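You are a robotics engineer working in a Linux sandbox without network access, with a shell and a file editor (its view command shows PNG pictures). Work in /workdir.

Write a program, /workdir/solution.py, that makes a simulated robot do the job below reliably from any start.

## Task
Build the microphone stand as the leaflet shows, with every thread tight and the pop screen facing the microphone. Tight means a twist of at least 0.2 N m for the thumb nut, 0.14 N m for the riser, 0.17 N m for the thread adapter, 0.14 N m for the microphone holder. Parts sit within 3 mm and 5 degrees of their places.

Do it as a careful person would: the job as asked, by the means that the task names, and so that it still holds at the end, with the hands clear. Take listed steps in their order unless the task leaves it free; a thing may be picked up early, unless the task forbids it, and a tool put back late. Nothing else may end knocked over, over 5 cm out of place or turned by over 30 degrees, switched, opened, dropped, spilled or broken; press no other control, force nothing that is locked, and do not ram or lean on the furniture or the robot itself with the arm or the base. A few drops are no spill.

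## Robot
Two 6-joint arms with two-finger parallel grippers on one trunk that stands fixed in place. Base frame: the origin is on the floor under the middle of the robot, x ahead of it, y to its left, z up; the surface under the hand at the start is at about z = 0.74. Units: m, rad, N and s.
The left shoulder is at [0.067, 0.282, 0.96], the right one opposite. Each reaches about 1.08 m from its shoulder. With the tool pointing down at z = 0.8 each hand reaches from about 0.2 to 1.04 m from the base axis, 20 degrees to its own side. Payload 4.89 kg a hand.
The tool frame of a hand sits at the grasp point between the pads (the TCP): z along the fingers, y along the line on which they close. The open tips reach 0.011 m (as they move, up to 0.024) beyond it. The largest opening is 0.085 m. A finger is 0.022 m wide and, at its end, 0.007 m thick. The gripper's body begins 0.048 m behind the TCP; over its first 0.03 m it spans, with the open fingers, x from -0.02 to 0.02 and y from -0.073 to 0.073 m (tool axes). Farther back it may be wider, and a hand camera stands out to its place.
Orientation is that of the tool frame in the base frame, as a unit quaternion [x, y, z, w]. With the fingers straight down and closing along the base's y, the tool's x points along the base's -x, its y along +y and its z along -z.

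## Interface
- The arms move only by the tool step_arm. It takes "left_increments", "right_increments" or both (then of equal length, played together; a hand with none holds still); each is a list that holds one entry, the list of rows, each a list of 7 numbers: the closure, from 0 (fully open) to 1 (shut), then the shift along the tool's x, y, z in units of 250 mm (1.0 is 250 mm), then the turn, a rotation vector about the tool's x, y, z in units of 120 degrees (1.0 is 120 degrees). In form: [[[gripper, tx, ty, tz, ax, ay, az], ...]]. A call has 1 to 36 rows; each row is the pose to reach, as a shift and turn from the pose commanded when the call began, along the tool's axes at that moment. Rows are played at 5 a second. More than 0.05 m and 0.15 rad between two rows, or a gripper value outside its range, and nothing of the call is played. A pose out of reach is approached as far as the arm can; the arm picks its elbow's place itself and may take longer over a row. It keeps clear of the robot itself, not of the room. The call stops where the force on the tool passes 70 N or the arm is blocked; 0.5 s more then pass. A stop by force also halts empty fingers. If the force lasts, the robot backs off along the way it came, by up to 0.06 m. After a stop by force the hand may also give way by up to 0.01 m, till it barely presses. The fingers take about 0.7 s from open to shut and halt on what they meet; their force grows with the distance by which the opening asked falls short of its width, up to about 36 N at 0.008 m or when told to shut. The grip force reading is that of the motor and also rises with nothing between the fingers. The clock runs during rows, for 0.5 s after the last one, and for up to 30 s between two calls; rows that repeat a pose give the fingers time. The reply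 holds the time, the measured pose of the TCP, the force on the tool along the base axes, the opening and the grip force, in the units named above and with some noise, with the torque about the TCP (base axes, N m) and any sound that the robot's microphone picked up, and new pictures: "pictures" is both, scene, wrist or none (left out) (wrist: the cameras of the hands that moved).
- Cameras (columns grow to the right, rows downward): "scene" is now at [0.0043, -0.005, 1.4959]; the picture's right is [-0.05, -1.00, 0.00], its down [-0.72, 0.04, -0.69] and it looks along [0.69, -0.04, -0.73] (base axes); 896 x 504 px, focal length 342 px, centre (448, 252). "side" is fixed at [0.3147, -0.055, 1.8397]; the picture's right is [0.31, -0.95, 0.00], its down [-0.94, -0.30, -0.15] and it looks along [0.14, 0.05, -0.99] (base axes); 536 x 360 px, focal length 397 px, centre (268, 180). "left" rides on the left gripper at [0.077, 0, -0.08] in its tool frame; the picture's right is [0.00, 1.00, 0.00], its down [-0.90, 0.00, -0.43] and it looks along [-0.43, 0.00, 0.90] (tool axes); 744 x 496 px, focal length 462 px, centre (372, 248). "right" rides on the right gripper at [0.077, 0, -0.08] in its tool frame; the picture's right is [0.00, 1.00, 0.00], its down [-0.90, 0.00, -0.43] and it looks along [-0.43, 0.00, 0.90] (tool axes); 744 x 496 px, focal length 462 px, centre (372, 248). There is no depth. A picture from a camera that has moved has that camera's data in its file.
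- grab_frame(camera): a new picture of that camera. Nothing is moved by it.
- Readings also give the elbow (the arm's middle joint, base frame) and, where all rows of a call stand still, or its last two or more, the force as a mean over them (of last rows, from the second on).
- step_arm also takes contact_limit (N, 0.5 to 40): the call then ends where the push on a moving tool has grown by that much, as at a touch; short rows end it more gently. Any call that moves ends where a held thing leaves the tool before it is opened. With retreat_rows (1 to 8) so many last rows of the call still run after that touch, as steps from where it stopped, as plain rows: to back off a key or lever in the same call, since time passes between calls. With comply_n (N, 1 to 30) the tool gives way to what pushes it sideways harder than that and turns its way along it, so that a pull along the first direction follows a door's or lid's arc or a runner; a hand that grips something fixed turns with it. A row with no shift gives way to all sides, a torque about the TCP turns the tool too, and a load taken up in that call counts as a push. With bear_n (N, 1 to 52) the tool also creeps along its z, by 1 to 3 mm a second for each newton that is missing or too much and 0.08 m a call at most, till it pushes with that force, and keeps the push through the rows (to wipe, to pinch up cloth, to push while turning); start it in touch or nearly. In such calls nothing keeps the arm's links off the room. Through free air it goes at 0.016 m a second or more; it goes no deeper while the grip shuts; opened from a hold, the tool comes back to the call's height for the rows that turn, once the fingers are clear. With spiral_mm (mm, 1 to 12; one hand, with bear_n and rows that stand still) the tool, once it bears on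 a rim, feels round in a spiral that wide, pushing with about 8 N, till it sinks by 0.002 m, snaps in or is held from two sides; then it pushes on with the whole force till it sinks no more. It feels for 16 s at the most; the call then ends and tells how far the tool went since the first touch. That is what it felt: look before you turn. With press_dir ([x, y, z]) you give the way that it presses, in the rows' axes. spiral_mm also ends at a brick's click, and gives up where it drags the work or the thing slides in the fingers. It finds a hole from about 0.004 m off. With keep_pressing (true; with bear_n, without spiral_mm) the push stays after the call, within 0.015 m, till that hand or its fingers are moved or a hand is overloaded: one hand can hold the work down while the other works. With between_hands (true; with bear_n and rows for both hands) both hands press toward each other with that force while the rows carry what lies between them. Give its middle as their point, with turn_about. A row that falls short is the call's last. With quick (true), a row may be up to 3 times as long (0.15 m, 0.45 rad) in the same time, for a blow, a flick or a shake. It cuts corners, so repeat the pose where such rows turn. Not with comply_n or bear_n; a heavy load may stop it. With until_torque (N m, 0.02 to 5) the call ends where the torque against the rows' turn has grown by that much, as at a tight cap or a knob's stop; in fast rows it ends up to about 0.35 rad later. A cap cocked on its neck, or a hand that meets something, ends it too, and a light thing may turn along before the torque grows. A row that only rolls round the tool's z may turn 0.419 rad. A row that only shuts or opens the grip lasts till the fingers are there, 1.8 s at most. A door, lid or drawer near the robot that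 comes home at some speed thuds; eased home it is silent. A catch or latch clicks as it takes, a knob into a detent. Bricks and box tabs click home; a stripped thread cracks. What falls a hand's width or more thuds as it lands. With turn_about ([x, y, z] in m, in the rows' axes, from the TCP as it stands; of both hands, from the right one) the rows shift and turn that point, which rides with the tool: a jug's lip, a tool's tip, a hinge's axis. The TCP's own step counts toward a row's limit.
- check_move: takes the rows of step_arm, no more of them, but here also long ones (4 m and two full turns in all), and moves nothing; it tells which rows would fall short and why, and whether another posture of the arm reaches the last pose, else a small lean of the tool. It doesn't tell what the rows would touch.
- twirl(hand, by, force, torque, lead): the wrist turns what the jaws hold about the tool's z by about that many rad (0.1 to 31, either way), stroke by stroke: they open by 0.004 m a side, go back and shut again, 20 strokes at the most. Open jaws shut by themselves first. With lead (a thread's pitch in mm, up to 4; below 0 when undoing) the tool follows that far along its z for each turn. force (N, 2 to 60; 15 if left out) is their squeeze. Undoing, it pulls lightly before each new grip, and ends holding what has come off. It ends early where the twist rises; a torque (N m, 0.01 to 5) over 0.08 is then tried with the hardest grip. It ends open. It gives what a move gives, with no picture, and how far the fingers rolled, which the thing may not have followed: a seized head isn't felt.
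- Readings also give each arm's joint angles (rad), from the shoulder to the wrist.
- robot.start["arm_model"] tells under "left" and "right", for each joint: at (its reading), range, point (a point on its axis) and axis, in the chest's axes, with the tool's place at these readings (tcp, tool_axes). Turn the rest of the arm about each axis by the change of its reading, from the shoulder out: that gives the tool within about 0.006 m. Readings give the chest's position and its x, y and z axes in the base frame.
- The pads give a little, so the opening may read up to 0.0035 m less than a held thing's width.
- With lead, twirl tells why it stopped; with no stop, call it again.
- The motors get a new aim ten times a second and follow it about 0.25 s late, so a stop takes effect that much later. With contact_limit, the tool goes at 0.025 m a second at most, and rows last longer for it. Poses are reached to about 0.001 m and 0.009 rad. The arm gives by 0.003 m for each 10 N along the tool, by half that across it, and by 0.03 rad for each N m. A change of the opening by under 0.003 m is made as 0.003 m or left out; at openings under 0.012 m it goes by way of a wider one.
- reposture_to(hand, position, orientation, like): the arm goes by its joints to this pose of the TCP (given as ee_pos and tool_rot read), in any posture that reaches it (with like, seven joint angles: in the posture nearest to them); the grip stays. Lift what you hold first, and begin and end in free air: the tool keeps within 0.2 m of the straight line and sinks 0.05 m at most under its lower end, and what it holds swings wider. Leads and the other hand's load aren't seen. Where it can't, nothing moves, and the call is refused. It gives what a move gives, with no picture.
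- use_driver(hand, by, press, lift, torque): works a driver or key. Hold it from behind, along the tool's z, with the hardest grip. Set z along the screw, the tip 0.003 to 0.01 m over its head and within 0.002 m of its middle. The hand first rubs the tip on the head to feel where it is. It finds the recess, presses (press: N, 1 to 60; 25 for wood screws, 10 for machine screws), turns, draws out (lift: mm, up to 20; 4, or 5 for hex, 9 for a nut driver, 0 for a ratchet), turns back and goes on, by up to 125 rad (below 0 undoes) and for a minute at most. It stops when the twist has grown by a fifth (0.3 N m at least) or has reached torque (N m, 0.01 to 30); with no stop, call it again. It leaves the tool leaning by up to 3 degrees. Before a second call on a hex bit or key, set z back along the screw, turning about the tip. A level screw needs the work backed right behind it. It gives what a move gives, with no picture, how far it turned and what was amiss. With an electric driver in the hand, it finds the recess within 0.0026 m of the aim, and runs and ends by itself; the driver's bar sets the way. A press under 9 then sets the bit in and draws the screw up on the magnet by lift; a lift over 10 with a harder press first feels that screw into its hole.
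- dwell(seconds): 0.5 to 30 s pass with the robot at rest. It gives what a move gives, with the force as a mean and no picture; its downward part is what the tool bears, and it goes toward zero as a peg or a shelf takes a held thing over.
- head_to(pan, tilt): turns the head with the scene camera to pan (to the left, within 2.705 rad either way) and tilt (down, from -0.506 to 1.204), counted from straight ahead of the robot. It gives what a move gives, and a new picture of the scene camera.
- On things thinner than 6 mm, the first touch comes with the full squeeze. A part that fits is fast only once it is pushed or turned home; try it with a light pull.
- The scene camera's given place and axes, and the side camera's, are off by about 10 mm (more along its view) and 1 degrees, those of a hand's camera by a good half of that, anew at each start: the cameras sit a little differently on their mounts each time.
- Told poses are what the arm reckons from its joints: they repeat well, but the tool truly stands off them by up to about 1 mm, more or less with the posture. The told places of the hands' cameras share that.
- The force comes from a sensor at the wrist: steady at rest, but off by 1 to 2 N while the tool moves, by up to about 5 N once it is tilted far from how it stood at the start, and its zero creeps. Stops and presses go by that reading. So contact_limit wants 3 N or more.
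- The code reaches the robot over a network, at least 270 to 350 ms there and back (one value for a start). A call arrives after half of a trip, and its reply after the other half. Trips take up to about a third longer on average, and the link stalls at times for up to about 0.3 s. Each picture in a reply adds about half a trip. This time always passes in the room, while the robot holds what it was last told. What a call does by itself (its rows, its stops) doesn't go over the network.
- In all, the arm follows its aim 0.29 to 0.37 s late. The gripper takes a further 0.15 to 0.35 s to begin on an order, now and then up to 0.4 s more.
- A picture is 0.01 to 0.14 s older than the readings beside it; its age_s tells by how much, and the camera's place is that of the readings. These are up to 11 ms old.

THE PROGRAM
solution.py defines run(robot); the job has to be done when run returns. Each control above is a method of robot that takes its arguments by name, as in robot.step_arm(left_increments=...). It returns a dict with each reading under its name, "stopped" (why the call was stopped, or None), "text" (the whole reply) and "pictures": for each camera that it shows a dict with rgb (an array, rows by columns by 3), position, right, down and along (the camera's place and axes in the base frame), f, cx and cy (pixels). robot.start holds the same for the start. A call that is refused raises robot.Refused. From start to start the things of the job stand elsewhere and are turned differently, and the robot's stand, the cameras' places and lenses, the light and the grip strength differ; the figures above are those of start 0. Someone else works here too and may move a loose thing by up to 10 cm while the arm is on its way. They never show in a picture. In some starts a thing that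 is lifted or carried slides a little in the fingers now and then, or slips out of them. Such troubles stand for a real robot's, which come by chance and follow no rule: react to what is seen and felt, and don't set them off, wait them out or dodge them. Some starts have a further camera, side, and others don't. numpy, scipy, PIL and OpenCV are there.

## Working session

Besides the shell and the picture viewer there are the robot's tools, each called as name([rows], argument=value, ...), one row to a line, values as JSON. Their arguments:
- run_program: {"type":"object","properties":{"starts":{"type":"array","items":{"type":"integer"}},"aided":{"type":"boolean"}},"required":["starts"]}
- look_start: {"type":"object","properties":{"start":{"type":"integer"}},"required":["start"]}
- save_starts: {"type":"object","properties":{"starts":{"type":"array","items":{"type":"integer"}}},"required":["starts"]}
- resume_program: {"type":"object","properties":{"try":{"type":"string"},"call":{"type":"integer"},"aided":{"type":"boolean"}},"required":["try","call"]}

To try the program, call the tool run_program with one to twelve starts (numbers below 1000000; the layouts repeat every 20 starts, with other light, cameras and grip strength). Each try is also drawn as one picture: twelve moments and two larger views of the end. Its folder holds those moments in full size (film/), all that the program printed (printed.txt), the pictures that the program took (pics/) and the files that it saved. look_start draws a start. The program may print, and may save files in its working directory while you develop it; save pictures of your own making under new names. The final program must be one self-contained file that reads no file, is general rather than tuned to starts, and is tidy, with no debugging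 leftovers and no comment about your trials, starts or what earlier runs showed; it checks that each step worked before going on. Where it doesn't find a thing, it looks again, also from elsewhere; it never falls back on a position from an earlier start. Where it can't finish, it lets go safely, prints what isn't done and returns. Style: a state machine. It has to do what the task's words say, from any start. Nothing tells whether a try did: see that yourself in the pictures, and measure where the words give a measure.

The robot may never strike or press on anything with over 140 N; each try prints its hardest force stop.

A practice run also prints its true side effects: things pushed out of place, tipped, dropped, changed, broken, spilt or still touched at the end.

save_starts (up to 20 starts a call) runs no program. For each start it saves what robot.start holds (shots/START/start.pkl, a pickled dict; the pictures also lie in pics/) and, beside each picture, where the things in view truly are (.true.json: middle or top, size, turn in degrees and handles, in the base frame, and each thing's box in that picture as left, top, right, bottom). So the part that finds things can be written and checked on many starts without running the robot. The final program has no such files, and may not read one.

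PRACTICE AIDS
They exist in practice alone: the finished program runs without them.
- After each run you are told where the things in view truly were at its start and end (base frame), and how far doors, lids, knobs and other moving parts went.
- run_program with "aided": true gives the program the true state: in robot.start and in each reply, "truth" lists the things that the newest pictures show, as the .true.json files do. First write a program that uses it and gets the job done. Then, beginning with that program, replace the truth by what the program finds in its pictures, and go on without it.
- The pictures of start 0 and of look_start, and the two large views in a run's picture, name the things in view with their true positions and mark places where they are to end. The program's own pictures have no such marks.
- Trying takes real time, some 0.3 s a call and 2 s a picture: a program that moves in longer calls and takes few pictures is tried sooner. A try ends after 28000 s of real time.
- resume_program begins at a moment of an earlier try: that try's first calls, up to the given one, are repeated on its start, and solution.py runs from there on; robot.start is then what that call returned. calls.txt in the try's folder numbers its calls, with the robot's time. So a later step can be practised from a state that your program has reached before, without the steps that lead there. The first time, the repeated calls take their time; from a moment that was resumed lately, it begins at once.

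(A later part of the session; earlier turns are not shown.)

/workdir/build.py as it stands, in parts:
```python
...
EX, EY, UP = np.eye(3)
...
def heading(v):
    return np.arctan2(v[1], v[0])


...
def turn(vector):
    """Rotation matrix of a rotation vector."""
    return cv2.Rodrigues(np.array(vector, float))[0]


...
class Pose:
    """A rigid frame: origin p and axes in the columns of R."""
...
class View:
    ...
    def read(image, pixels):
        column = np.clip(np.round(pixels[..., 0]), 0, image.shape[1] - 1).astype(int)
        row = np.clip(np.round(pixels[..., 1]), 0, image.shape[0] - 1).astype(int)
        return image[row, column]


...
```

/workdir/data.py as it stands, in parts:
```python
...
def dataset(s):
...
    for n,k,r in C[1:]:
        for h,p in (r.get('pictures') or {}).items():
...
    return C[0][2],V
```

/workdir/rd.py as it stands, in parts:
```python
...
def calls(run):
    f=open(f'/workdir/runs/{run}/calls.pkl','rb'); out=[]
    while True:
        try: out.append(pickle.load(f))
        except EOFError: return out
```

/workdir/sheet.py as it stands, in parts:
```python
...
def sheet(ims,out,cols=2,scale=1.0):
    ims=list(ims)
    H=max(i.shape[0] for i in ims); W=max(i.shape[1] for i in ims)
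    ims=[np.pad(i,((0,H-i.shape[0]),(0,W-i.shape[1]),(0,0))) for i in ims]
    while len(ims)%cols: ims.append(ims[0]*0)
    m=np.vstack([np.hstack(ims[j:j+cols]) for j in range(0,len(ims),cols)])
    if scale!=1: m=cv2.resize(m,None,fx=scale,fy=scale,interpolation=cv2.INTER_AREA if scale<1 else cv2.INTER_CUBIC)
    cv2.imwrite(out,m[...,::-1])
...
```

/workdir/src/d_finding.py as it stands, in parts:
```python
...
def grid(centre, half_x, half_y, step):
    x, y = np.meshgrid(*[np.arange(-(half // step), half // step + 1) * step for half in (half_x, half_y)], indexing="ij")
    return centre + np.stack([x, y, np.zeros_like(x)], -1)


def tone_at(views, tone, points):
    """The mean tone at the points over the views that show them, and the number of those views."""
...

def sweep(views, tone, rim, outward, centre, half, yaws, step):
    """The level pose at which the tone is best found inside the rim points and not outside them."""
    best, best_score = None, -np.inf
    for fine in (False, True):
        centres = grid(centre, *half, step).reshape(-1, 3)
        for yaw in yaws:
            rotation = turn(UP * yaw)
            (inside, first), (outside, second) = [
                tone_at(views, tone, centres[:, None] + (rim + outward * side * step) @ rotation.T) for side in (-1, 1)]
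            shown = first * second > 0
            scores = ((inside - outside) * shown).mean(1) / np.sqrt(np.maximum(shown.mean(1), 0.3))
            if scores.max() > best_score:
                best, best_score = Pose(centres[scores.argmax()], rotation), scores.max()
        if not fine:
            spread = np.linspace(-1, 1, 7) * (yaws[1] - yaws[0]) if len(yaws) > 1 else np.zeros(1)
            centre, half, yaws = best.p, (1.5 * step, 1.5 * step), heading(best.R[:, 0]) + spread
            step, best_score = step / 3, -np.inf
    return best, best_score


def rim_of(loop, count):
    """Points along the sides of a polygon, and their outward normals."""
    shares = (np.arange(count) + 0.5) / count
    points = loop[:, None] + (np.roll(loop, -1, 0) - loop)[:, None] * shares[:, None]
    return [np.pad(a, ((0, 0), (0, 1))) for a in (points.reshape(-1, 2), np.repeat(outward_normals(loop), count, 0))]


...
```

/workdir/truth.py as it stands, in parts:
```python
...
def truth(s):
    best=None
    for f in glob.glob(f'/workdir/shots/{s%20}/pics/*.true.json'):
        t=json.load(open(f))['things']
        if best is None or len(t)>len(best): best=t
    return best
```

```bash
cd /workdir && cat src/e_arms.py && cat dev_rec.py lib.py data.py t_cal.py both.sh mk.sh rd.py truth.py sheet.py
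```

```text
# ------------------------------------------------------------------------------------------------
# The arms
# ------------------------------------------------------------------------------------------------

ROLL_LIMIT = 2.85


class Trouble(Exception):
    """A move or a step didn't go as planned."""


class Linkage:
    """Where an arm's links are for a pose of its tool, with the elbow up and the wrist above the hand."""

    def __init__(self, model, chest, side):
        points = np.array(model["point"]) + chest
        self.side, self.shoulder = side, points[0]
        across = np.array(model["axis"][1])
        self.upper = norm(np.cross(points[3] - points[1], across))
        self.fore = norm(np.cross(points[4] - points[3], across))
        self.offset = abs((points[5] - points[0]) @ across)
        self.wrist = norm(points[5] - points[4])
        self.neck = abs((points[6] - points[5]) @ model["axis"][5])
        self.hand = abs((np.array(model["tcp"]) + chest - points[5]) @ model["axis"][6])

    def wrist_axes(self, position, pointing):
        """The wrist's centre, the elbow's axis and the direction from which the hand's roll is counted."""
        centre = position - pointing * self.hand
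        out = centre - self.shoulder
        azimuth = heading(out) + self.side * np.arcsin(self.offset / max(norm(out[:2]), self.offset))
        across = level(azimuth + np.pi / 2)
        return centre, across, unit(np.cross(pointing, across))

    def roll(self, tool):
        zero = self.wrist_axes(tool.p, tool.z)[2]
        return np.arctan2(np.cross(zero, -tool.R[:, 0]) @ tool.z, zero @ -tool.R[:, 0])

    def tool(self, position, pointing, roll):
        x = -turn(pointing * roll) @ self.wrist_axes(position, pointing)[2]
        return Pose(position, np.c_[x, np.cross(pointing, x), pointing])

    def links(self, tool):
        """The arm as capsules (end, end, radius) from the hand up, or None where it can't take the pose."""
        centre, across, zero = self.wrist_axes(tool.p, tool.z)
        outward = across * self.side
        second = centre - zero * self.neck
        first = second + outward * self.wrist
        line = first - self.shoulder - outward * (self.wrist - self.offset)
        span = norm(line)
        if not 0.24 < span < 0.985 * (self.upper + self.fore) or abs(tool.z @ across) > 0.9:
            return None
        along = (span ** 2 + self.upper ** 2 - self.fore ** 2) / (2 * span)
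        elbow = self.shoulder + unit(line) * along + np.cross(unit(line), across) * np.sqrt(self.upper ** 2 - along ** 2)
        return [(tool.p - tool.z * 0.18, centre - tool.z * 0.025, 0.052),
                (centre, second - zero * 0.025, 0.052),
                (second, first + outward * 0.04, 0.056),
                (first, elbow, 0.054),
                (elbow + outward * 0.01, elbow - outward * 0.16, 0.068),
                (elbow - outward * self.offset, self.shoulder - outward * self.offset, 0.066)]

    def between(self, start, goal, shares):
        """Poses on the straight way from start to goal, rolling the way that the wrist allows."""
        rolls = self.roll(start), self.roll(goal)
        return [self.tool(start.p + (goal.p - start.p) * s, unit(start.z + (goal.z - start.z) * s),
                          rolls[0] + (rolls[1] - rolls[0]) * s) for s in shares]

    def distance(self, start, goal):
        """The shift and the turn on the way from start to goal."""
        poses = self.between(start, goal, np.linspace(0, 1, 5))
        return norm(goal.p - start.p), sum(norm(turn_vector(a.R.T @ b.R)) for a, b in zip(poses, poses[1:]))


class Arm:
    """One arm with its gripper and camera."""

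    ROWS_PER_CALL = 34

    def __init__(self, robot, name):
        self.robot, self.name = robot, name
        side = 1 if name == "left" else -1
        self.linkage = Linkage(robot.start["arm_model"][name], np.array(robot.start["chest position"]), side)
        self.camera = Camera()
        self.reply = robot.start
        self.aim = self.pose
        self.opening = self.gap
        self.load = None

    def reading(self, name):
        return self.reply[f"{self.name}_{name}"]

    @property
    def pose(self):
        return Pose(self.reading("ee_pos"), Rotation.from_quat(self.reading("tool_rot")).as_matrix())

    @property
    def gap(self):
        return self.reading("finger_gap")

    @property
    def push(self):
        """The steady force on the tool, upward."""
        return self.reply.get(f"{self.name}_mean force", self.reading("force"))[2]

    def call(self, control, **arguments):
        try:
            self.reply = getattr(self.robot, control)(**arguments)
        except self.robot.Refused as refusal:
            raise Trouble(f"the {self.name} arm refused a move: {refusal}") from refusal
        return self.reply

    def play(self, poses, pictures="none", **options):
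        """Plays one call of rows; returns why it was stopped, if it was."""
        closure = float(np.clip(1 - self.opening / FULL_OPENING, 0, 1))
        steps = [self.aim.inverse() @ pose for pose in poses]
        rows = [[closure, *(step.p / 0.25).tolist(), *(turn_vector(step.R) / (120 * DEG)).tolist()] for step in steps]
        reply = self.call("step_arm", pictures=pictures, **{f"{self.name}_increments": [rows]}, **options)
        self.aim = self.pose if reply["stopped"] or "bear_n" in options else poses[-1]
        return reply["stopped"]

    def rows(self, start, goal, pace):
        """Poses of an eased straight move whose longest step is pace."""
        shift, rotation = self.linkage.distance(start, goal)
        count = int(np.ceil(1.3 * max(shift / pace, rotation / 0.13))) + 1
        time = np.arange(1, count + 1) / count
        return self.linkage.between(start, goal, time - 0.3 * np.sin(2 * np.pi * time) / (2 * np.pi))

    def travel(self, *waypoints, pace=0.044, picture=False):
        """Moves through free air."""
        rows = []
        for start, goal in zip((self.aim,) + waypoints, waypoints):
            rows += self.rows(start, goal, pace)
        rows += [rows[-1]] * (2 if picture else 1)
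        while rows:
            turns = np.cumsum([norm(turn_vector(a.R.T @ b.R)) for a, b in zip([self.aim] + rows, rows)])
            count = min(self.ROWS_PER_CALL, int(np.searchsorted(turns, 2.9)))
            batch, rows = rows[:count], rows[count:]
            stopped = self.play(batch, "wrist" if picture and not rows else "none")
            if stopped:
                raise Trouble(f"the {self.name} arm was {stopped}")
        miss = self.aim.inverse() @ self.pose
        if norm(miss.p) > 2.5 * MM or norm(turn_vector(miss.R)) > 0.015:
            self.aim = self.pose
            if norm(miss.p) > 8 * MM or norm(turn_vector(miss.R)) > 0.06:
                raise Trouble(f"the {self.name} arm fell short of its goal")

    def feel(self, goal, limit=5.0, pace=4 * MM):
        """Moves slowly; returns whether it stopped at a touch."""
        pace = max(pace, 1.35 * norm(goal.p - self.aim.p) / (self.ROWS_PER_CALL - 2))
        return bool(self.play(self.rows(self.aim, goal, pace) + [goal], contact_limit=limit))

    def grip(self, opening):
        self.opening = float(np.clip(opening, 0, FULL_OPENING))
        self.play([self.aim] * 3)
        return self.gap

    def rest(self, picture=False):
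        self.play([self.aim] * 2, "wrist" if picture else "none")

    def view(self):
        """The picture that came with the last move, or else a new one, with the hand masked out."""
        if self.name not in (self.reply.get("pictures") or {}):
            self.rest(picture=True)
        return View(self.reply["pictures"][self.name], self.camera, self.pose, self.gap)

import pickle as _pk, time as _time
class Rec:
    """records every call and reply"""
    def __init__(s,robot):
        s._r=robot; s.start=robot.start; s.Refused=robot.Refused; s.n=0; s.f=open('calls.pkl','wb'); _pk.dump(('start',{},robot.start),s.f); s.tf=open('times.txt','w'); s.t=robot.start['t']; s.w=_time.time()
    def __getattr__(s,name):
        if name.startswith('__'): raise AttributeError(name)
        def f(**k):
            t0=_time.time(); r=getattr(s._r,name)(**k); t1=_time.time(); s.n+=1; s.last=r; _pk.dump((name,k,r),s.f); s.f.flush()
            print(s.n,name,'sim %.1f'%(r['t']-s.t),'real %.1f'%(t1-t0),'think %.1f'%(t0-s.w),'pics',len(r.get('pictures') or {}),_time.strftime('%H:%M:%S'),file=s.tf,flush=True); s.t=r['t']; s.w=t1
            return r
        return f
LOG=open('log.txt','w')
def say(*a): print(*[round(float(x),3) if isinstance(x,(float,np.floating)) else x for x in a],file=LOG,flush=True)
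np.set_printoptions(precision=2,suppress=True,linewidth=170,legacy='1.25')
def extra(r): return ' | '.join(l for l in r['text'].split('\n') if not l.startswith(('t:','left_','right_','chest','head','left joints','right joints','hardest','stops so')))
import glob,pickle,sys,json,time
from sheet import sheet,gam
exec(compile(''.join(open(f).read() for f in sorted(glob.glob('/workdir/src/*.py'))),'build.py','exec'))
open('/workdir/build.py','w').write(''.join(open(f).read() for f in sorted(glob.glob('/workdir/src/*.py'))))
np.set_printoptions(precision=2,suppress=True,linewidth=170)
def overlay(view,things,around=None,half=80,zoom=4,others=None,col=(0,255,0)):
    c=view.project(things[0].middle if around is None else around)
    M=np.array([[zoom,0,(half-c[0])*zoom],[0,zoom,(half-c[1])*zoom]],float)
    im=cv2.warpAffine(gam(view.rgb),M,(int(2*half*zoom),int(2*half*zoom)),flags=cv2.INTER_CUBIC)
    for t in things:
        l=outline(view,t,things if others is None else others)
        for p in (l.pixels-c+half)*zoom: cv2.circle(im,(int(round(p[0])),int(round(p[1]))),1,col,-1)
    return np.ascontiguousarray(im[::-1,::-1])
from lib import *
from rd import calls
from truth import truth
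def dataset(s):
    C=calls(f'{"007" if s<10 else "008"}_start{s}'); M={'left':Camera(),'right':Camera()}; V={'left':[],'right':[]}
    for n,k,r in C[1:]:
        for h,p in (r.get('pictures') or {}).items():
            a=Arm.__new__(Arm); a.name=h; a.reply=r; a.camera=M[h]; V[h].append(a.view())
    return C[0][2],V
from data import *
def setup(s,verbose=True):
    st,V=dataset(s); t0=time.time()
    for h in V: V[h][0].camera.balance(V[h][0].rgb)
    over=[V['left'][0],V['right'][0]]; c=np.array([.62,0,.74])
    base=find_base(over,c,(.3,.3))
    if base is None: print('no base in overview'); base=find_base([V['left'][1]],c,(.3,.3))
    b0=base.pose.p.copy(); T=truth(s); tb=[t for t in T if 'base' in t['name']][0]
    out=[]
    for h in V:
        ok=calibrate(V[h][1:5],base); cam=V[h][0].camera
        for v in V[h]: v.mask_hand()
        pv=V[h][3]; bl=pv.blind.copy(); pv.blind[:]=0; pa=agreement([pv],Thing('pads',pv.tool))[0]; pv.blind=bl
        out.append(f"{h[0]} {ok} d{(base.pose.p-[*tb['centre'][:2],.74])*1e3} {wrap(heading(base.pose.R[:,0])/DEG-tb['yaw'],360):.1f} ag {agreement(V[h][1:5],base)[0]:.2f} pads {pa:.2f} m{cam.offset.p*1e3} {cam.zoom:.3f}")
    t1=time.time(); bp=base.pose.p
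    high=[v for h in V for v in V[h][:2]]
    trays=[find_tray(over,k,bp+[0,.26*sg,0],(.2,.15)) for k,sg in(('washer tray',1),('collar tray',-1))]
    leaf=find_leaflet(high,bp+[.25,0,0],(.2,.25)); lim=bench_limits(over,bp)
    if verbose: print(s,(b0-bp)[:2]*1e3,' | '.join(out),'\n   ',[(np.round((t.pose.p-bp)[:2],3).tolist(),round(heading(t.pose.R[:,0])/DEG,1)) if t else None for t in trays+[leaf]],lim.ravel(),f'{t1-t0:.1f} {time.time()-t1:.1f}')
    return V,base,trays,leaf,lim
if __name__=='__main__':
    np.set_printoptions(precision=2,legacy='1.25')
    for s in map(int,sys.argv[1:]):
        V,base,trays,leaf,lim=setup(s)
        pickle.dump(([(V[h][0].camera.offset.p,V[h][0].camera.offset.R,V[h][0].camera.zoom,V[h][0].camera.wood) for h in V],[(t.kind,t.pose.p,t.pose.R) for t in [base,*trays,leaf] if t],lim),open(f'cal/{s}.pkl','wb'))
#!/bin/bash
export OMP_NUM_THREADS=1 OPENBLAS_NUM_THREADS=1
python3 "$@" 0 1 2 3 4 5 6 7 8 9 > a.txt 2>&1 & python3 "$@" 10 11 12 13 14 15 16 17 18 19 > b.txt 2>&1; wait; cat a.txt b.txt
#!/bin/bash
cd /workdir; cat src/*.py dev_rec.py "$@" > solution.py; python3 -m py_compile solution.py; date
import pickle,sys
def calls(run):
    f=open(f'/workdir/runs/{run}/calls.pkl','rb'); out=[]
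    while True:
        try: out.append(pickle.load(f))
        except EOFError: return out
import json,glob,numpy as np
def truth(s):
    best=None
    for f in glob.glob(f'/workdir/shots/{s%20}/pics/*.true.json'):
        t=json.load(open(f))['things']
        if best is None or len(t)>len(best): best=t
    return best
import pickle,sys,cv2,numpy as np
def sheet(ims,out,cols=2,scale=1.0):
    ims=list(ims)
    H=max(i.shape[0] for i in ims); W=max(i.shape[1] for i in ims)
    ims=[np.pad(i,((0,H-i.shape[0]),(0,W-i.shape[1]),(0,0))) for i in ims]
    while len(ims)%cols: ims.append(ims[0]*0)
    m=np.vstack([np.hstack(ims[j:j+cols]) for j in range(0,len(ims),cols)])
    if scale!=1: m=cv2.resize(m,None,fx=scale,fy=scale,interpolation=cv2.INTER_AREA if scale<1 else cv2.INTER_CUBIC)
    cv2.imwrite(out,m[...,::-1])
def gam(im,g=0.7): return (255*(im/255.)**g).astype('u1')
```

```bash
cd /workdir && cat > an11.py <<'E'
from data import *
st,V=dataset(3)
sheet([gam(v.rgb) for v in V['left'][:1]+V['right'][:1]+V['left'][5:7]+V['right'][5:7]],'v/a.png',cols=2)
print([ (t['name'],np.round(t['centre'],3).tolist()) for t in truth(3)])
print(truth(3)[0])
E
python3 an11.py; ls runs | head -40; cat exp4.py
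```

```text
[('stand base', [0.59, 0.056, 0.771]), ('three-armed plate', [0.636, 0.241, 0.763]), ('rubber bush', [0.46, 0.235, 0.755]), ('rubber bush', [0.46, 0.29, 0.755]), ('load washer', [0.46, 0.355, 0.758]), ('rubber bush', [0.515, 0.235, 0.755]), ('rubber bush', [0.521, 0.309, 0.755]), ('load washer', [0.515, 0.355, 0.758]), ('rubber bush', [0.643, 0.453, 0.755]), ('rubber bush', [0.454, 0.487, 0.746]), ('load washer', [0.57, 0.355, 0.758]), ('blue collar', [0.47, -0.18, 0.758]), ('grey microphone', [0.479, -0.271, 0.798]), ('blue windscreen', [0.569, -0.28, 0.771]), ('pop screen', [0.65, -0.15, 0.865]), ('thumb nut', [0.526, 0.407, 0.756])]
{'name': 'stand base', 'centre': [0.59, 0.056, 0.771], 'size': [0.156, 0.156, 0.062], 'yaw': 83.0, 'tilt': 0, 'foot_top_z': [0.74, 0.802], 'box': [205, 206, 266, 263]}
002_start0
003_start0
004_start0
005_start0
006_start0
007_start0
007_start1
007_start2
007_start3
007_start4
007_start5
007_start6
007_start7
007_start8
007_start9
008_start10
008_start11
008_start12
008_start13
008_start14
008_start15
008_start16
008_start17
008_start18
008_start19
009_start0
010_start0
def run(robot):
    robot.start['arm_model']=_pk.load(open('/workdir/shots/0/start.pkl','rb'))['arm_model']
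    robot=Rec(robot)
    arms={h:Arm(robot,h) for h in('left','right')}; L,R=arms['left'],arms['right']
    for h,(p,R_,z) in _pk.load(open('/workdir/m0.pkl','rb')).items(): arms[h].mount.offset=Pose(p,R_); arms[h].mount.zoom=z
    base=Thing('base',Pose([.56274,-.03543,.7404],turn(UP*-9.6*DEG)))
    def T(p,yaw,gap): return Pose(np.array(p)+UP*tip_reach(gap),turn(UP*yaw*DEG)@TOOL_DOWN)
    def pick(a,kind,p,yaw,w,tip,R=np.eye(3),sq=8,safe=1.03,op=9):
        t=Thing(kind,Pose(p,R)); g=T(t.pose.p+UP*tip*MM,yaw,w*MM); a.opening=(w+op)*MM
        a.travel(Pose([*a.aim.p[:2],max(safe,a.aim.p[2])],a.aim.R),Pose([*g.p[:2],safe],g.R),g.shifted(UP*(t.shape.height-tip*MM+.02)),picture=True)
        v=a.view(); fit_pose([v],t,slack=(.003,.003,1e-4,1e-3,1e-3,.05)); say(kind,'hover fit',(t.pose.p-p)*1e3,agreement([v],t),'bias',v.bias*1e3)
        g=T(t.pose.p+UP*tip*MM,yaw,w*MM)
        hit=a.feel(g.shifted(v.bias)); gap=a.grip((w-sq)*MM); say('  grip',hit,gap,a.reading('grip_force'),(a.pose.p-v.bias-g.p)*1e3)
        rel=a.pose.shifted(-v.bias).inverse()@t.pose
        a.travel(a.aim.shifted(UP*.03),pace=.01); say('  lifted',a.gap,a.reading('force')); a.travel(Pose([*g.p[:2],max(safe,a.aim.p[2]+.01)],g.R))
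        return t,rel
    def hover(a,t,rel,goal,yaw,up,safe=1.03):
        g=Pose(goal+UP*up*MM,turn(UP*yaw*DEG)@TOOL_DOWN); g=g.shifted(-g.R@rel.p)
        a.travel(Pose([*a.aim.p[:2],max(safe,g.p[2]+.02)],a.aim.R),Pose([*g.p[:2],max(safe,g.p[2]+.02)],g.R),g,picture=True)
        v=a.view(); t.pose=v.tool@rel; b=Thing('base',base.pose)
        fit_pose([v],b,[t],slack=(.001,.001,.001,1e-4,1e-4,.01)); fit_pose([v],t,axes=v.tool.R,slack=(.002,.001,.0003,.01,.05,.05))
        r=v.tool.inverse()@t.pose
        say('  base moved',(b.pose.p-base.pose.p)*1e3,round(heading(b.pose.R[:,0])/DEG,2),agreement([v],b,[t]),'in hand',r.p*1e3,(r.p-rel.p)*1e3,'tilt',r.z,agreement([v],t),'gap',a.gap)
        goal=b.pose.to_world(base.pose.to_local(goal)); base.pose=b.pose
        end=a.pose.shifted(goal-t.pose.p); a.feel(Pose([*end.p[:2],a.aim.p[2]],a.aim.R)); return end
    def down(a,end,limit,extra_=0):
        hit=a.feel(Pose(end.p-UP*extra_*MM,a.aim.R),limit); say('  down',hit,(a.pose.p-end.p)*1e3,a.reading('force'),extra(a.reply)); return hit
    def leave(a,w): a.grip((w+9)*MM); a.travel(a.aim.shifted(UP*.06),pace=.015,picture=True)
    def stroke(a,w,lead,sweep,end):
        n=int(np.ceil(1.2*sweep/.41)); s=np.arange(1,n+1)/n; s=s-.2*np.sin(2*np.pi*s)/(2*np.pi)
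        c=1-(w-8)/85.2; o=1-(w+8)/85.2; dz=lead*MM*sweep/2/np.pi
        rows=[[c,0,0,0,0,0,0]]+[[c,0,0,dz*k/.25,0,0,sweep*k/(120*DEG)] for k in s]+[[c,0,0,dz/.25,0,0,sweep/(120*DEG)],[o,0,0,dz/.25,0,0,sweep/(120*DEG)]]+[[o,0,0,dz/.25,0,0,sweep*(1-k)/(120*DEG)] for k in s]
        t0=a.reply['t']; r=a.call('step_arm',pictures='none',until_torque=.12,**{a.name+'_increments':[[[float(x) for x in r] for r in rows]]})
        a.aim=a.pose if r['stopped'] else a.aim.shifted(a.aim.z*dz); a.opening=a.gap
        say('  stroke',len(rows),r['t']-t0,(a.pose.p-end.p)*1e3,a.linkage.roll(a.pose),a.gap,a.reading('force'),a.reading('moment'),extra(r)); return r['stopped']
    def tw(a,end,lead,torque):
        for k in range(4):
            r=a.call('twirl',hand=a.name,by=20,lead=lead,torque=torque); a.aim=a.pose; a.opening=a.gap
            say('  twirl',r['t'],(a.pose.p-end.p)*1e3,a.linkage.roll(a.pose),a.gap,a.reading('force'),a.reading('moment'),extra(r))
            if r['stopped']: break
    def probe(a,end,deep,step,fmax):
        f0=None
        while a.aim.p[2]>end.p[2]-deep*MM:
            g=a.aim.shifted(-UP*step*MM); st=a.play([g]*4); say('    probe',(a.aim.p[2]-end.p[2])*1e3,(a.pose.p-end.p)*1e3,a.reply.get(a.name+'_mean force'),a.gap,extra(a.reply))
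            if st or a.push>fmax: break
    z=.7494; S=lambda i,h: base.pose.to_world((STUDS[i]+UP*h)*MM); C=lambda h: base.pose.to_world(UP*h*MM)
    L.travel(L.aim.shifted(UP*.06),pace=.015)
    t,rel=pick(L,'nut',[.642,.3838,.7405],90,27,4,safe=.93)
    y=lambda a,p,roll: heading(-a.linkage.tool(p,-UP,roll).R[:,0])/DEG
    end=hover(L,t,rel,S(1,54),y(L,S(1,54),-2.5),14,safe=.93); down(L,end,4)
    for k in range(6):
        if stroke(L,27,1.25,5.2,end): break
    tw(L,end,1.25,.3); leave(L,27); L.travel(Pose([*L.aim.p[:2],1.05],L.aim.R),Pose([.36,.28,1.1],TOOL_DOWN))
    t,rel=pick(R,'riser',[.5183,-.209,z],90,22.6,14)
    end=hover(R,t,rel,C(52),y(R,C(52),-2.5),14); down(R,end,4)
    for k in range(5):
        if stroke(R,22.6,1.25,5.2,end): break
    tw(R,end,1.25,.22); leave(R,22.6)
    t,rel=pick(R,'collar',[.5178,-.279,.7564],0,30,-1.5); end=hover(R,t,rel,C(90),0,20); down(R,end,10); leave(R,30)
    t,rel=pick(R,'adapter',[.6051,-.3878,.7405],90,22.6,5); end=hover(R,t,rel,C(95),y(R,C(52),-2.5),15); down(R,end,4)
    for k in range(4):
        if stroke(R,22.6,1.59,5.2,end): break
    tw(R,end,1.59,.26); leave(R,22.6)
    t,rel=pick(R,'holder',[.5763,-.2204,z],90,32,15); end=hover(R,t,rel,C(113),y(R,C(52),-2.5),14); down(R,end,4)
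    for k in range(5):
        if stroke(R,32,.94,5.2,end): break
    tw(R,end,.94,.22); leave(R,32)
    t,rel=pick(R,'microphone',[.5019,-.3799,z],0,34,66); end=hover(R,t,rel,C(126.5),0,30,1.06); down(R,end,4); probe(R,end,10,2,32); leave(R,34)
    t,rel=pick(R,'windscreen',[.7218,-.3337,z],0,50,12,sq=5); end=hover(R,t,rel,C(188),0,44,1.08); down(R,end,4); probe(R,end,10,2,25); leave(R,50)
    t,rel=pick(R,'pop screen',[.6981,-.2504,z],90,6.5,210,turn(UP*-90*DEG),sq=8,safe=1.08,op=16)
    end=hover(R,t,rel,base.pose.to_world((SOCKET+UP*20)*MM),-9.6,22,1.08); down(R,end,4); probe(R,end,6,2,25); leave(R,10)
```

View /workdir/v/a.png

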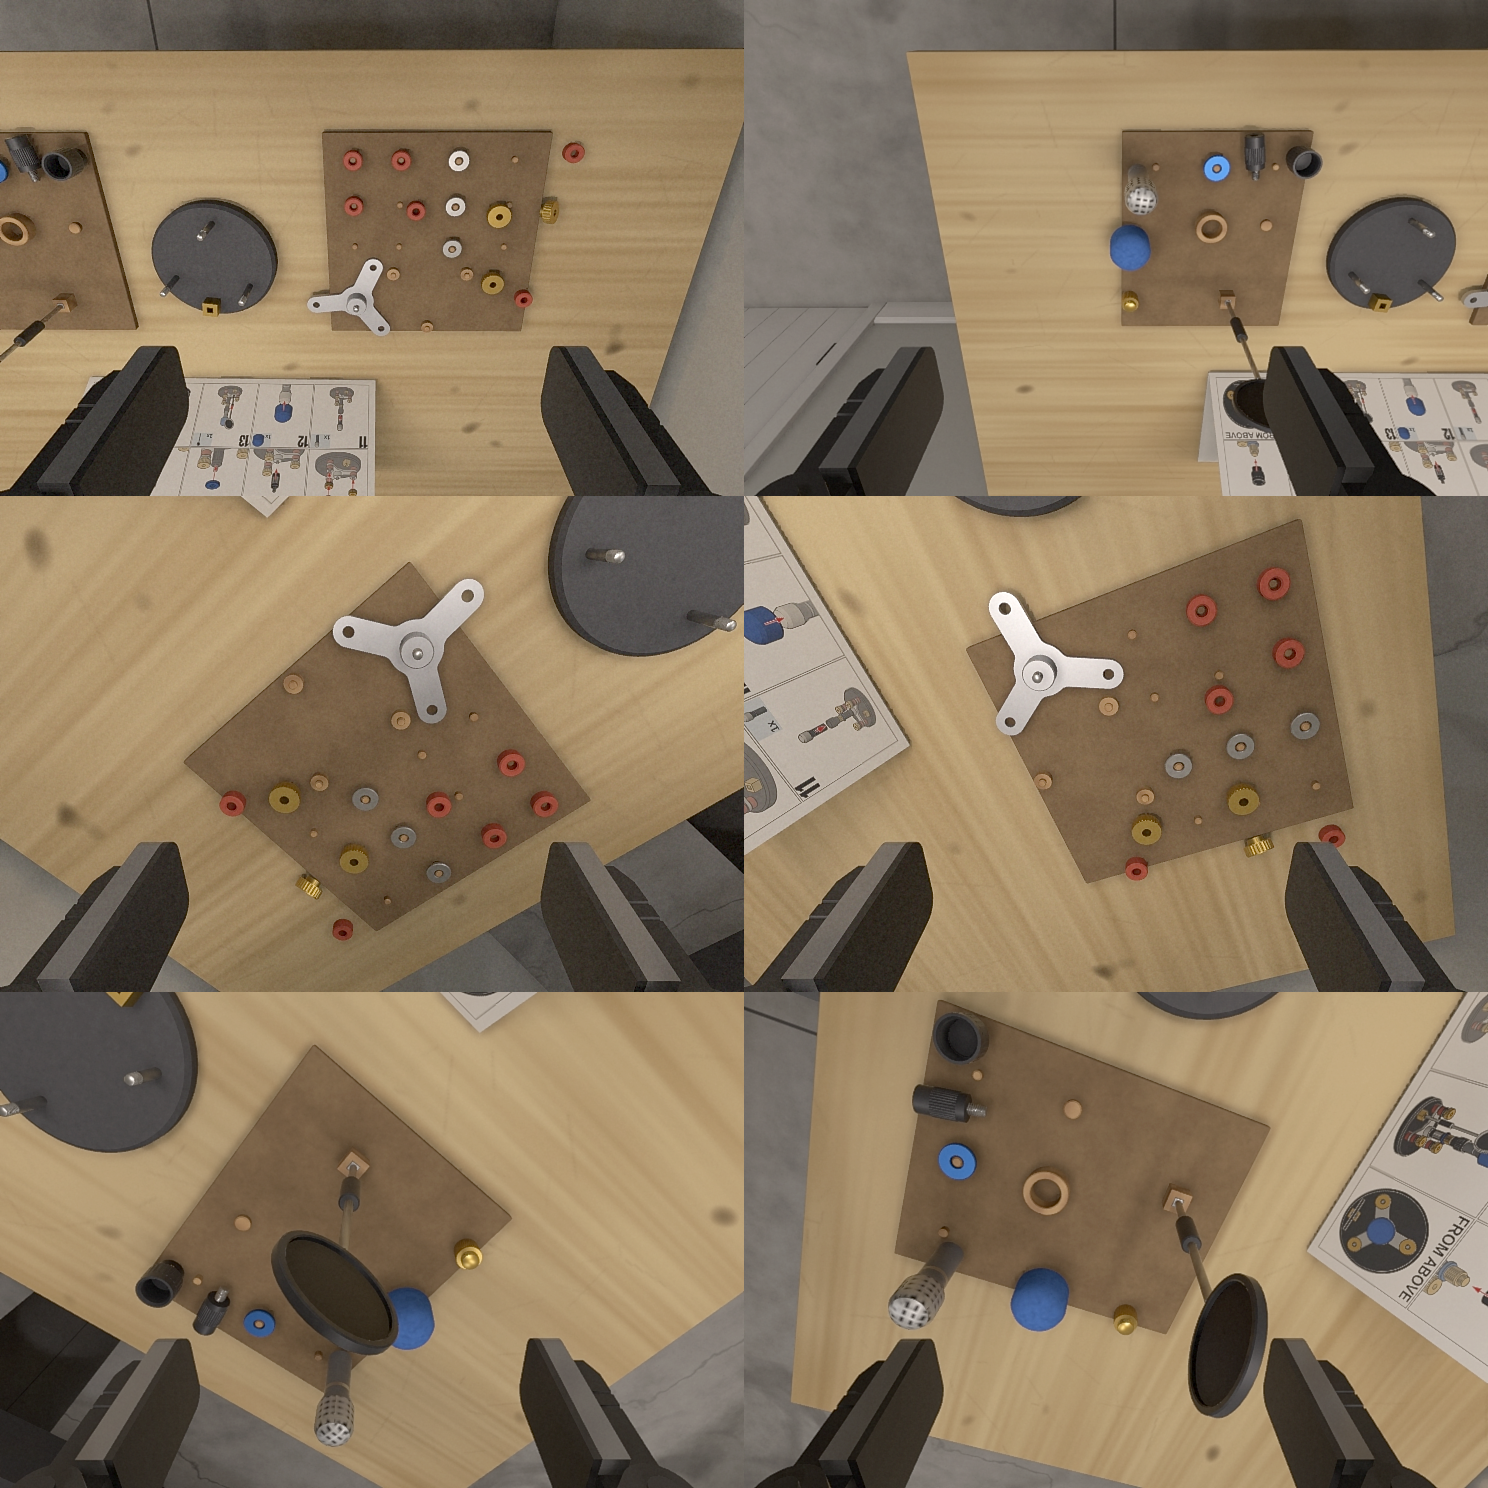

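```bash
cd /workdir && python3 - <<'E'
s=open('src/d_finding.py').read()
a=s.index('def sweep('); b=s.index('def rim_of(')
s=s[:a]+'''def sweep(views, tone, rim, outward, centre, half, yaws, step):
    """The level pose at which the tone is best found inside the rim points and not outside them, and its score."""
    def best_of(centres, yaws, band):
        found = []
        for yaw in yaws:
            rotation = turn(UP * yaw)
            (inside, first), (outside, second) = [
                tone_at(views, tone, centres[:, None] + (rim + outward * side * band) @ rotation.T) for side in (-1, 1)]
            shown = first * second > 0
            scores = ((inside - outside) * shown).mean(1) / np.sqrt(np.maximum(shown.mean(1), 0.3))
            found.append((Pose(centres[scores.argmax()], rotation), scores.max()))
        return max(found, key=lambda each: each[1])

    coarse, score = best_of(grid(centre, *half, step).reshape(-1, 3), yaws, 1.3 * step)
    spread = np.linspace(-1, 1, 7) * (yaws[1] - yaws[0]) if len(yaws) > 1 else np.zeros(1)
    nearby = grid(coarse.p, 1.5 * step, 1.5 * step, step / 3).reshape(-1, 3)
    return best_of(nearby, heading(coarse.R[:, 0]) + spread, step / 2)[0], score


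'''+s[b:]
open('src/d_finding.py','w').write(s)
E
time ./both.sh t_cal.py
```

```text
0 [ 1.   -4.64] l True d[-0.48 -0.56  0.13] 0.5 ag 0.92 pads 0.94 m[ 8.06 -1.68  6.22] 0.999 | r True d[-0.   -0.36  0.64] 0.5 ag 0.92 pads 0.94 m[ 2.39 -3.4  -1.37] 0.999 
    [([0.051, 0.266], 0.1), ([0.05, -0.245], -0.4), ([0.239, -0.105], 6.8)] [ 0.39 -0.62  1.04  0.57] 0.9 0.7
1 [-1.12  1.59] l True d[ 0.07 -0.74  0.21] -0.3 ag 0.90 pads 0.92 m[-2.51 -4.47  0.22] 0.998 | r True d[1.12 0.41 0.3 ] -0.1 ag 0.90 pads 0.93 m[-0.18 -2.23 -4.84] 0.998 
    [([-0.047, 0.262], 0.1), ([-0.044, -0.246], 0.2), ([0.199, -0.065], 17.2)] [ 0.44 -0.62  1.06  0.57] 0.9 0.8
2 [1.79 4.66] l True d[1.13 0.24 0.41] -0.2 ag 0.92 pads 0.94 m[ 1.08  0.44 -7.54] 0.999 | r True d[-0.79  0.34  0.59] -0.1 ag 0.93 pads 0.95 m[ 3.37 -3.65  7.87] 0.999 
    [([-0.02, 0.259], -0.1), ([-0.013, -0.261], 2.0), ([0.2, 0.104], -9.1)] [ 0.39 -0.62  1.04  0.57] 0.9 0.7
3 [-1.62 -0.32] l True d[-0.35 -0.13  0.42] -0.2 ag 0.94 pads 0.94 m[3.22 0.99 6.12] 0.999 | r True d[-0.38  0.32  0.16] -0.2 ag 0.93 pads 0.94 m[ 3.78 -2.77 -4.63] 0.999 
    [([-0.026, 0.273], 0.1), ([-0.025, -0.237], -0.0), ([0.194, -0.006], -0.2)] [ 0.34 -0.52  1.06  0.67] 0.8 0.7
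4 [-1.35  6.54] l True d[-1.55  0.15  0.19] -0.6 ag 0.85 pads 0.90 m[ 0.83 -5.23 -4.68] 0.998 | r True d[0.35 0.46 0.39] -0.2 ag 0.89 pads 0.90 m[3.04 5.11 0.07] 0.998 
    [([0.066, 0.254], -0.2), ([0.074, -0.266], -1.9), ([0.252, -0.085], -1.9)] [ 0.49 -0.62  1.06  0.57] 0.8 0.7
5 [-4.25 -0.79] l True d[ 0.24 -0.85  0.34] 0.5 ag 0.92 pads 0.92 m[ 1.09  5.56 -6.41] 0.999 | r True d[-0.75  0.79  1.2 ] 0.5 ag 0.94 pads 0.93 m[-1.02  3.82 -0.13] 1.000 
    [([0.088, 0.277], -2.2), ([0.093, -0.224], 3.8), ([0.318, 0.046], 4.2)] [ 0.44 -0.57  1.07  0.62] 0.8 0.7
6 [ 2.75 -2.88] l True d[-0.43  0.09 -0.55] -0.1 ag 0.91 pads 0.93 m[ 4.11  1.46 -6.95] 0.999 | r True d[0.25 0.88 0.57] -0.1 ag 0.87 pads 0.89 m[ 0.36 -2.18  3.28] 0.998 
    [([0.057, 0.263], 0.1), ([0.055, -0.262], 3.3), ([0.217, 0.022], 1.2)] [ 0.49 -0.62  1.04  0.57] 0.8 0.7
7 [-3.26  4.83] l True d[-0.82 -0.63 -0.39] -0.0 ag 0.94 pads 0.95 m[ 5.92 -4.78 -3.62] 1.000 | r True d[-0.74  0.17  0.44] 0.0 ag 0.89 pads 0.90 m[-2.03 -3.48 16.13] 0.998 
    [([-0.057, 0.279], -0.0), ([-0.067, -0.246], -1.4), ([0.136, -0.065], 0.7)] [ 0.3  -0.62  1.06  0.57] 0.8 0.7
8 [-4.59  2.53] l True d[0.34 0.51 0.48] 0.1 ag 0.92 pads 0.92 m[ 2.08  4.14 -0.16] 0.999 | r True d[ 0.59 -0.53  1.02] 0.2 ag 0.94 pads 0.93 m[0.83 3.44 5.02] 1.000 
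    [([0.065, 0.271], -0.1), ([0.071, -0.239], 2.5), ([0.297, -0.017], 1.3)] [ 0.35 -0.58  1.05  0.62] 0.8 0.7
9 [-9.32 -0.41] l True d[-0.77 -0.47  0.07] -0.3 ag 0.90 pads 0.90 m[-3.86 -0.78  7.13] 0.998 | r True d[ 0.32 -0.59 -0.21] -0.5 ag 0.88 pads 0.89 m[-0.05  6.47 -2.94] 0.998 
    [([0.094, 0.262], 0.0), ([0.095, -0.249], 0.1), ([0.295, 0.103], 10.5)] [ 0.54 -0.62  1.07  0.57] 0.9 0.7
10 [3.   2.62] l True d[-0.29 -0.65 -0.01] -0.5 ag 0.88 pads 0.87 m[-8.58 -6.03  9.59] 0.997 | r True d[-0.    0.38  0.5 ] -0.5 ag 0.90 pads 0.94 m[ 1.27 -2.14  1.41] 0.999 
    [([0.052, 0.264], 0.1), ([0.046, -0.265], 4.2), ([0.242, -0.028], 0.5)] [ 0.39 -0.62  1.06  0.57] 0.9 0.7
11 [1.74 4.78] l True d[-0.24 -0.34  0.5 ] 0.2 ag 0.93 pads 0.95 m[-0.63 -4.44 -8.08] 0.998 | r True d[-0.74 -0.78 -0.06] 0.1 ag 0.89 pads 0.90 m[-1.06  1.13  1.21] 0.998 
    [([-0.029, 0.243], -0.2), ([-0.023, -0.267], -2.1), ([0.191, 0.097], -3.9)] [ 0.44 -0.62  1.05  0.57] 0.9 0.7
12 [ -4.75 -11.23] l True d[-0.81 -0.37 -0.06] 0.2 ag 0.87 pads 0.85 m[ 0.99  1.21 16.58] 0.997 | r True d[-1.25  0.23  0.12] 0.3 ag 0.89 pads 0.92 m[-3.67  4.64 15.12] 0.999 
    [([0.003, 0.263], -0.1), ([0.01, -0.246], -0.4), ([0.203, 0.036], 5.6)] [ 0.35 -0.62  1.05  0.57] 0.8 0.7
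13 [-6.81  3.33] l True d[-0.87 -0.44  0.04] 0.2 ag 0.92 pads 0.93 m[-1.75  5.86 -3.08] 0.999 | r True d[-0.19  0.67  0.83] 0.1 ag 0.92 pads 0.92 m[ 1.33 -2.74  5.98] 0.999 
    [([-0.047, 0.263], 0.1), ([-0.042, -0.263], -1.1), ([0.123, -0.02], -3.6)] [ 0.44 -0.57  1.05  0.62] 0.8 0.8
14 [-9.3   6.76] l True d[-0.28 -0.79 -0.55] 0.1 ag 0.86 pads 0.79 m[ -1.82   5.87 -13.19] 0.997 | r True d[-0.7   0.24  0.38] 0.2 ag 0.86 pads 0.86 m[-4.11  0.63 11.42] 0.997 
    [([-0.009, 0.265], -0.0), ([-0.008, -0.245], 0.1), ([0.223, -0.036], -2.4)] [ 0.31 -0.62  1.08  0.57] 0.8 0.7
15 [ 2.35 -0.8 ] l True d[0.23 0.24 0.51] -0.1 ag 0.91 pads 0.93 m[3.47 1.71 2.5 ] 0.999 | r True d[-0.35  1.8   0.08] -0.1 ag 0.86 pads 0.86 m[-1.27 -5.19  0.61] 0.997 
    [([-0.006, 0.267], -0.7), ([-0.01, -0.236], -0.0), ([0.202, -0.067], -3.5)] [ 0.34 -0.52  1.04  0.67] 0.8 0.7
16 [-0.1  -0.64] l True d[ 0.45 -1.09  0.9 ] 0.3 ag 0.92 pads 0.78 m[-4.09  0.58 -1.61] 1.000 | r True d[-0.9  -0.36  0.07] 0.1 ag 0.92 pads 0.91 m[-2.66 -2.47  1.16] 1.000 
    [([0.064, 0.23], 1.0), ([0.073, -0.269], 0.5), ([0.255, -0.112], -7.1)] [ 0.39 -0.52  1.06  0.67] 0.8 0.8
17 [1.61 3.85] l True d[ 0.15  0.17 -0.47] -0.5 ag 0.92 pads 0.95 m[ 5.13 -0.16 -0.39] 0.999 | r True d[0.39 0.15 0.24] -0.5 ag 0.92 pads 0.94 m[2.63 0.23 3.27] 0.999 
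    [([0.078, 0.251], -0.0), ([0.086, -0.261], 6.4), ([0.293, -0.027], 4.7)] [ 0.3  -0.62  1.03  0.58] 0.8 0.7
18 [ 4.58 -0.31] l True d[ 0.51 -0.01  0.47] 0.1 ag 0.91 pads 0.92 m[ 0.44 -1.95  0.61] 0.999 | r True d[ 0.42 -0.69 -0.01] 0.5 ag 0.87 pads 0.87 m[ 6.83 -3.73  5.5 ] 0.998 
    [([0.028, 0.258], 4.3), ([0.029, -0.248], 0.3), ([0.263, -0.042], 12.7)] [ 0.35 -0.62  1.05  0.57] 0.8 0.8
19 [ 1.94 -5.81] l True d[-1.18  0.25 -0.32] 0.4 ag 0.92 pads 0.92 m[ 5.12 -0.4   0.75] 0.999 | r True d[-0.94  0.81  0.11] 0.2 ag 0.88 pads 0.89 m[-5.41 -1.24 -5.52] 0.998 
    [([0.074, 0.261], 0.2), ([0.067, -0.262], 8.7), ([0.302, -0.003], 1.1)] [ 0.35 -0.62  1.05  0.57] 0.8 0.7
real	0m16.881s
user	0m32.322s
sys	0m0.999s
```

```bash
cd /workdir && cat exp3.py; python3 - <<'E'
from rd import calls
C=calls('010_start0')
print(C[0][2].keys())
import collections
seen=set()
for n,k,r in C[1:]:
    key=(n,str(r['stopped'])[:40],tuple(sorted(r.keys())))
    if key not in seen:
        seen.add(key); print(n,{a:b for a,b in k.items() if 'increments' not in a},'|',r['stopped'],'|',[x for x in r.keys() if not x.startswith(('left_','right_'))or 'mean' in x])
E
```

```text
def run(robot):
    robot=Rec(robot)
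    arms={h:Arm(robot,h) for h in('left','right')}; L,R=arms['left'],arms['right']
    b=np.array([t['centre'] for t in robot.start['truth'] if 'base' in t['name']][0]) if not isinstance(robot.start['truth'],dict) else None
    b[2]=0.74
    def T(x,y,z,yaw): return Pose([x,y,z],turn(UP*yaw*DEG)@TOOL_DOWN)
    R.travel(T(.40,-.30,1.2,0),picture=True)
    L.travel(T(.40,.26,1.2,0),picture=True)
    for a in (L,R):
        s=a.linkage.side
        a.travel(T(b[0]-.03,b[1],1.06,0),picture=True)
        for yaw,z in ((-100*s,.89),(0,.87),(100*s,.89)):
            c=b-level(yaw*DEG)*.01
            a.travel(T(c[0],c[1],z,yaw),picture=True)
        a.travel(Pose([*a.aim.p[:2],1.04],a.aim.R))
        c=b+[.02,.255*s,0]
        for yaw in ((140,70,-20) if s>0 else (-140,-70,20)):
            p=c-level(yaw*DEG)*.09
            a.travel(T(p[0],p[1],1.04,yaw),picture=True)
        a.travel(T(.36,.28*s if s>0 else -.42,1.1,0))
dict_keys(['stopped', 'text', 't', 'left_ee_pos', 'left_tool_rot', 'left_force', 'left_mean force', 'left_moment', 'left_finger_gap', 'left_grip_force', 'left_joint angles', 'left_elbow', 'right_ee_pos', 'right_tool_rot', 'right_force', 'right_mean force', 'right_moment', 'right_finger_gap', 'right_grip_force', 'right_joint angles', 'right_elbow', "left joints allow a turn about the tool's z of", 'chest position', 'chest axes', 'head pan, tilt', 'pictures', 'arm_model'])
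step_arm {'pictures': 'none'} | None | ['stopped', 'text', 't', "left joints allow a turn about the tool's z of", 'chest position', 'chest axes', 'head pan, tilt', 'pictures']
step_arm {'pictures': 'wrist'} | None | ['stopped', 'text', 't', 'left_mean force', 'right_mean force', "left joints allow a turn about the tool's z of", 'chest position', 'chest axes', 'head pan, tilt', 'pictures']
step_arm {'pictures': 'none', 'contact_limit': 4} | stopped in row 5 (left hand): the force on the tool changed by as much as was asked; the commanded pose now lies on the row's line, as far along as the tool got | ['stopped', 'text', 't', "left joints allow a turn about the tool's z of", 'chest position', 'chest axes', 'head pan, tilt', 'stopped in row 5 (left hand)', 'pictures']
twirl {'hand': 'left', 'by': 20, 'lead': 1.25, 'torque': 0.3} | the twist at the wrist rose to the torque asked for | ['stopped', 'text', 't', 'left_mean force', 'right_mean force', 'chest position', 'chest axes', 'head pan, tilt', 'fingers rolled', 'strokes', 'pictures']
step_arm {'pictures': 'wrist'} | None | ['stopped', 'text', 't', 'left_mean force', 'right_mean force', "right joints allow a turn about the tool's z of", 'chest position', 'chest axes', 'head pan, tilt', 'pictures']
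step_arm {'pictures': 'none', 'contact_limit': 5.0} | None | ['stopped', 'text', 't', "right joints allow a turn about the tool's z of", 'chest position', 'chest axes', 'head pan, tilt', 'pictures']
step_arm {'pictures': 'none', 'contact_limit': 4} | stopped in row 6 (right hand): the force on the tool changed by as much as was asked; the commanded pose now lies on the row's line, as far along as the tool got | ['stopped', 'text', 't', "right joints allow a turn about the tool's z of", 'chest position', 'chest axes', 'head pan, tilt', 'stopped in row 6 (right hand)', 'pictures']
step_arm {'pictures': 'none', 'until_torque': 0.12} | stopped in row 15 (right hand): the torque grew by the amount asked; the commanded pose is now the measured one | ['stopped', 'text', 't', "right joints allow a turn about the tool's z of", 'chest position', 'chest axes', 'head pan, tilt', 'stopped in row 15 (right hand)', 'pictures']
step_arm {'pictures': 'none', 'contact_limit': 5.0} | stopped in row 15 (right hand): the force on the tool changed by as much as was asked; the commanded pose now lies on the row's line, as far along as the tool got | ['stopped', 'text', 't', "right joints allow a turn about the tool's z of", 'chest position', 'chest axes', 'head pan, tilt', 'stopped in row 15 (right hand)', 'pictures']
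step_arm {'pictures': 'none', 'contact_limit': 4} | stopped in row 7 (right hand): the force on the tool changed by as much as was asked; the commanded pose now lies on the row's line, as far along as the tool got | ['stopped', 'text', 't', "right joints allow a turn about the tool's z of", 'chest position', 'chest axes', 'head pan, tilt', 'stopped in row 7 (right hand)', 'pictures']
step_arm {'pictures': 'none', 'until_torque': 0.12} | stopped in row 11 (right hand): the torque grew by the amount asked; the commanded pose is now the measured one | ['stopped', 'text', 't', "right joints allow a turn about the tool's z of", 'chest position', 'chest axes', 'head pan, tilt', 'stopped in row 11 (right hand)', 'pictures']
step_arm {'pictures': 'none', 'contact_limit': 4} | stopped in row 9 (right hand): the force on the tool changed by as much as was asked; the commanded pose now lies on the row's line, as far along as the tool got | ['stopped', 'text', 't', "right joints allow a turn about the tool's z of", 'chest position', 'chest axes', 'head pan, tilt', 'stopped in row 9 (right hand)', 'pictures']
```

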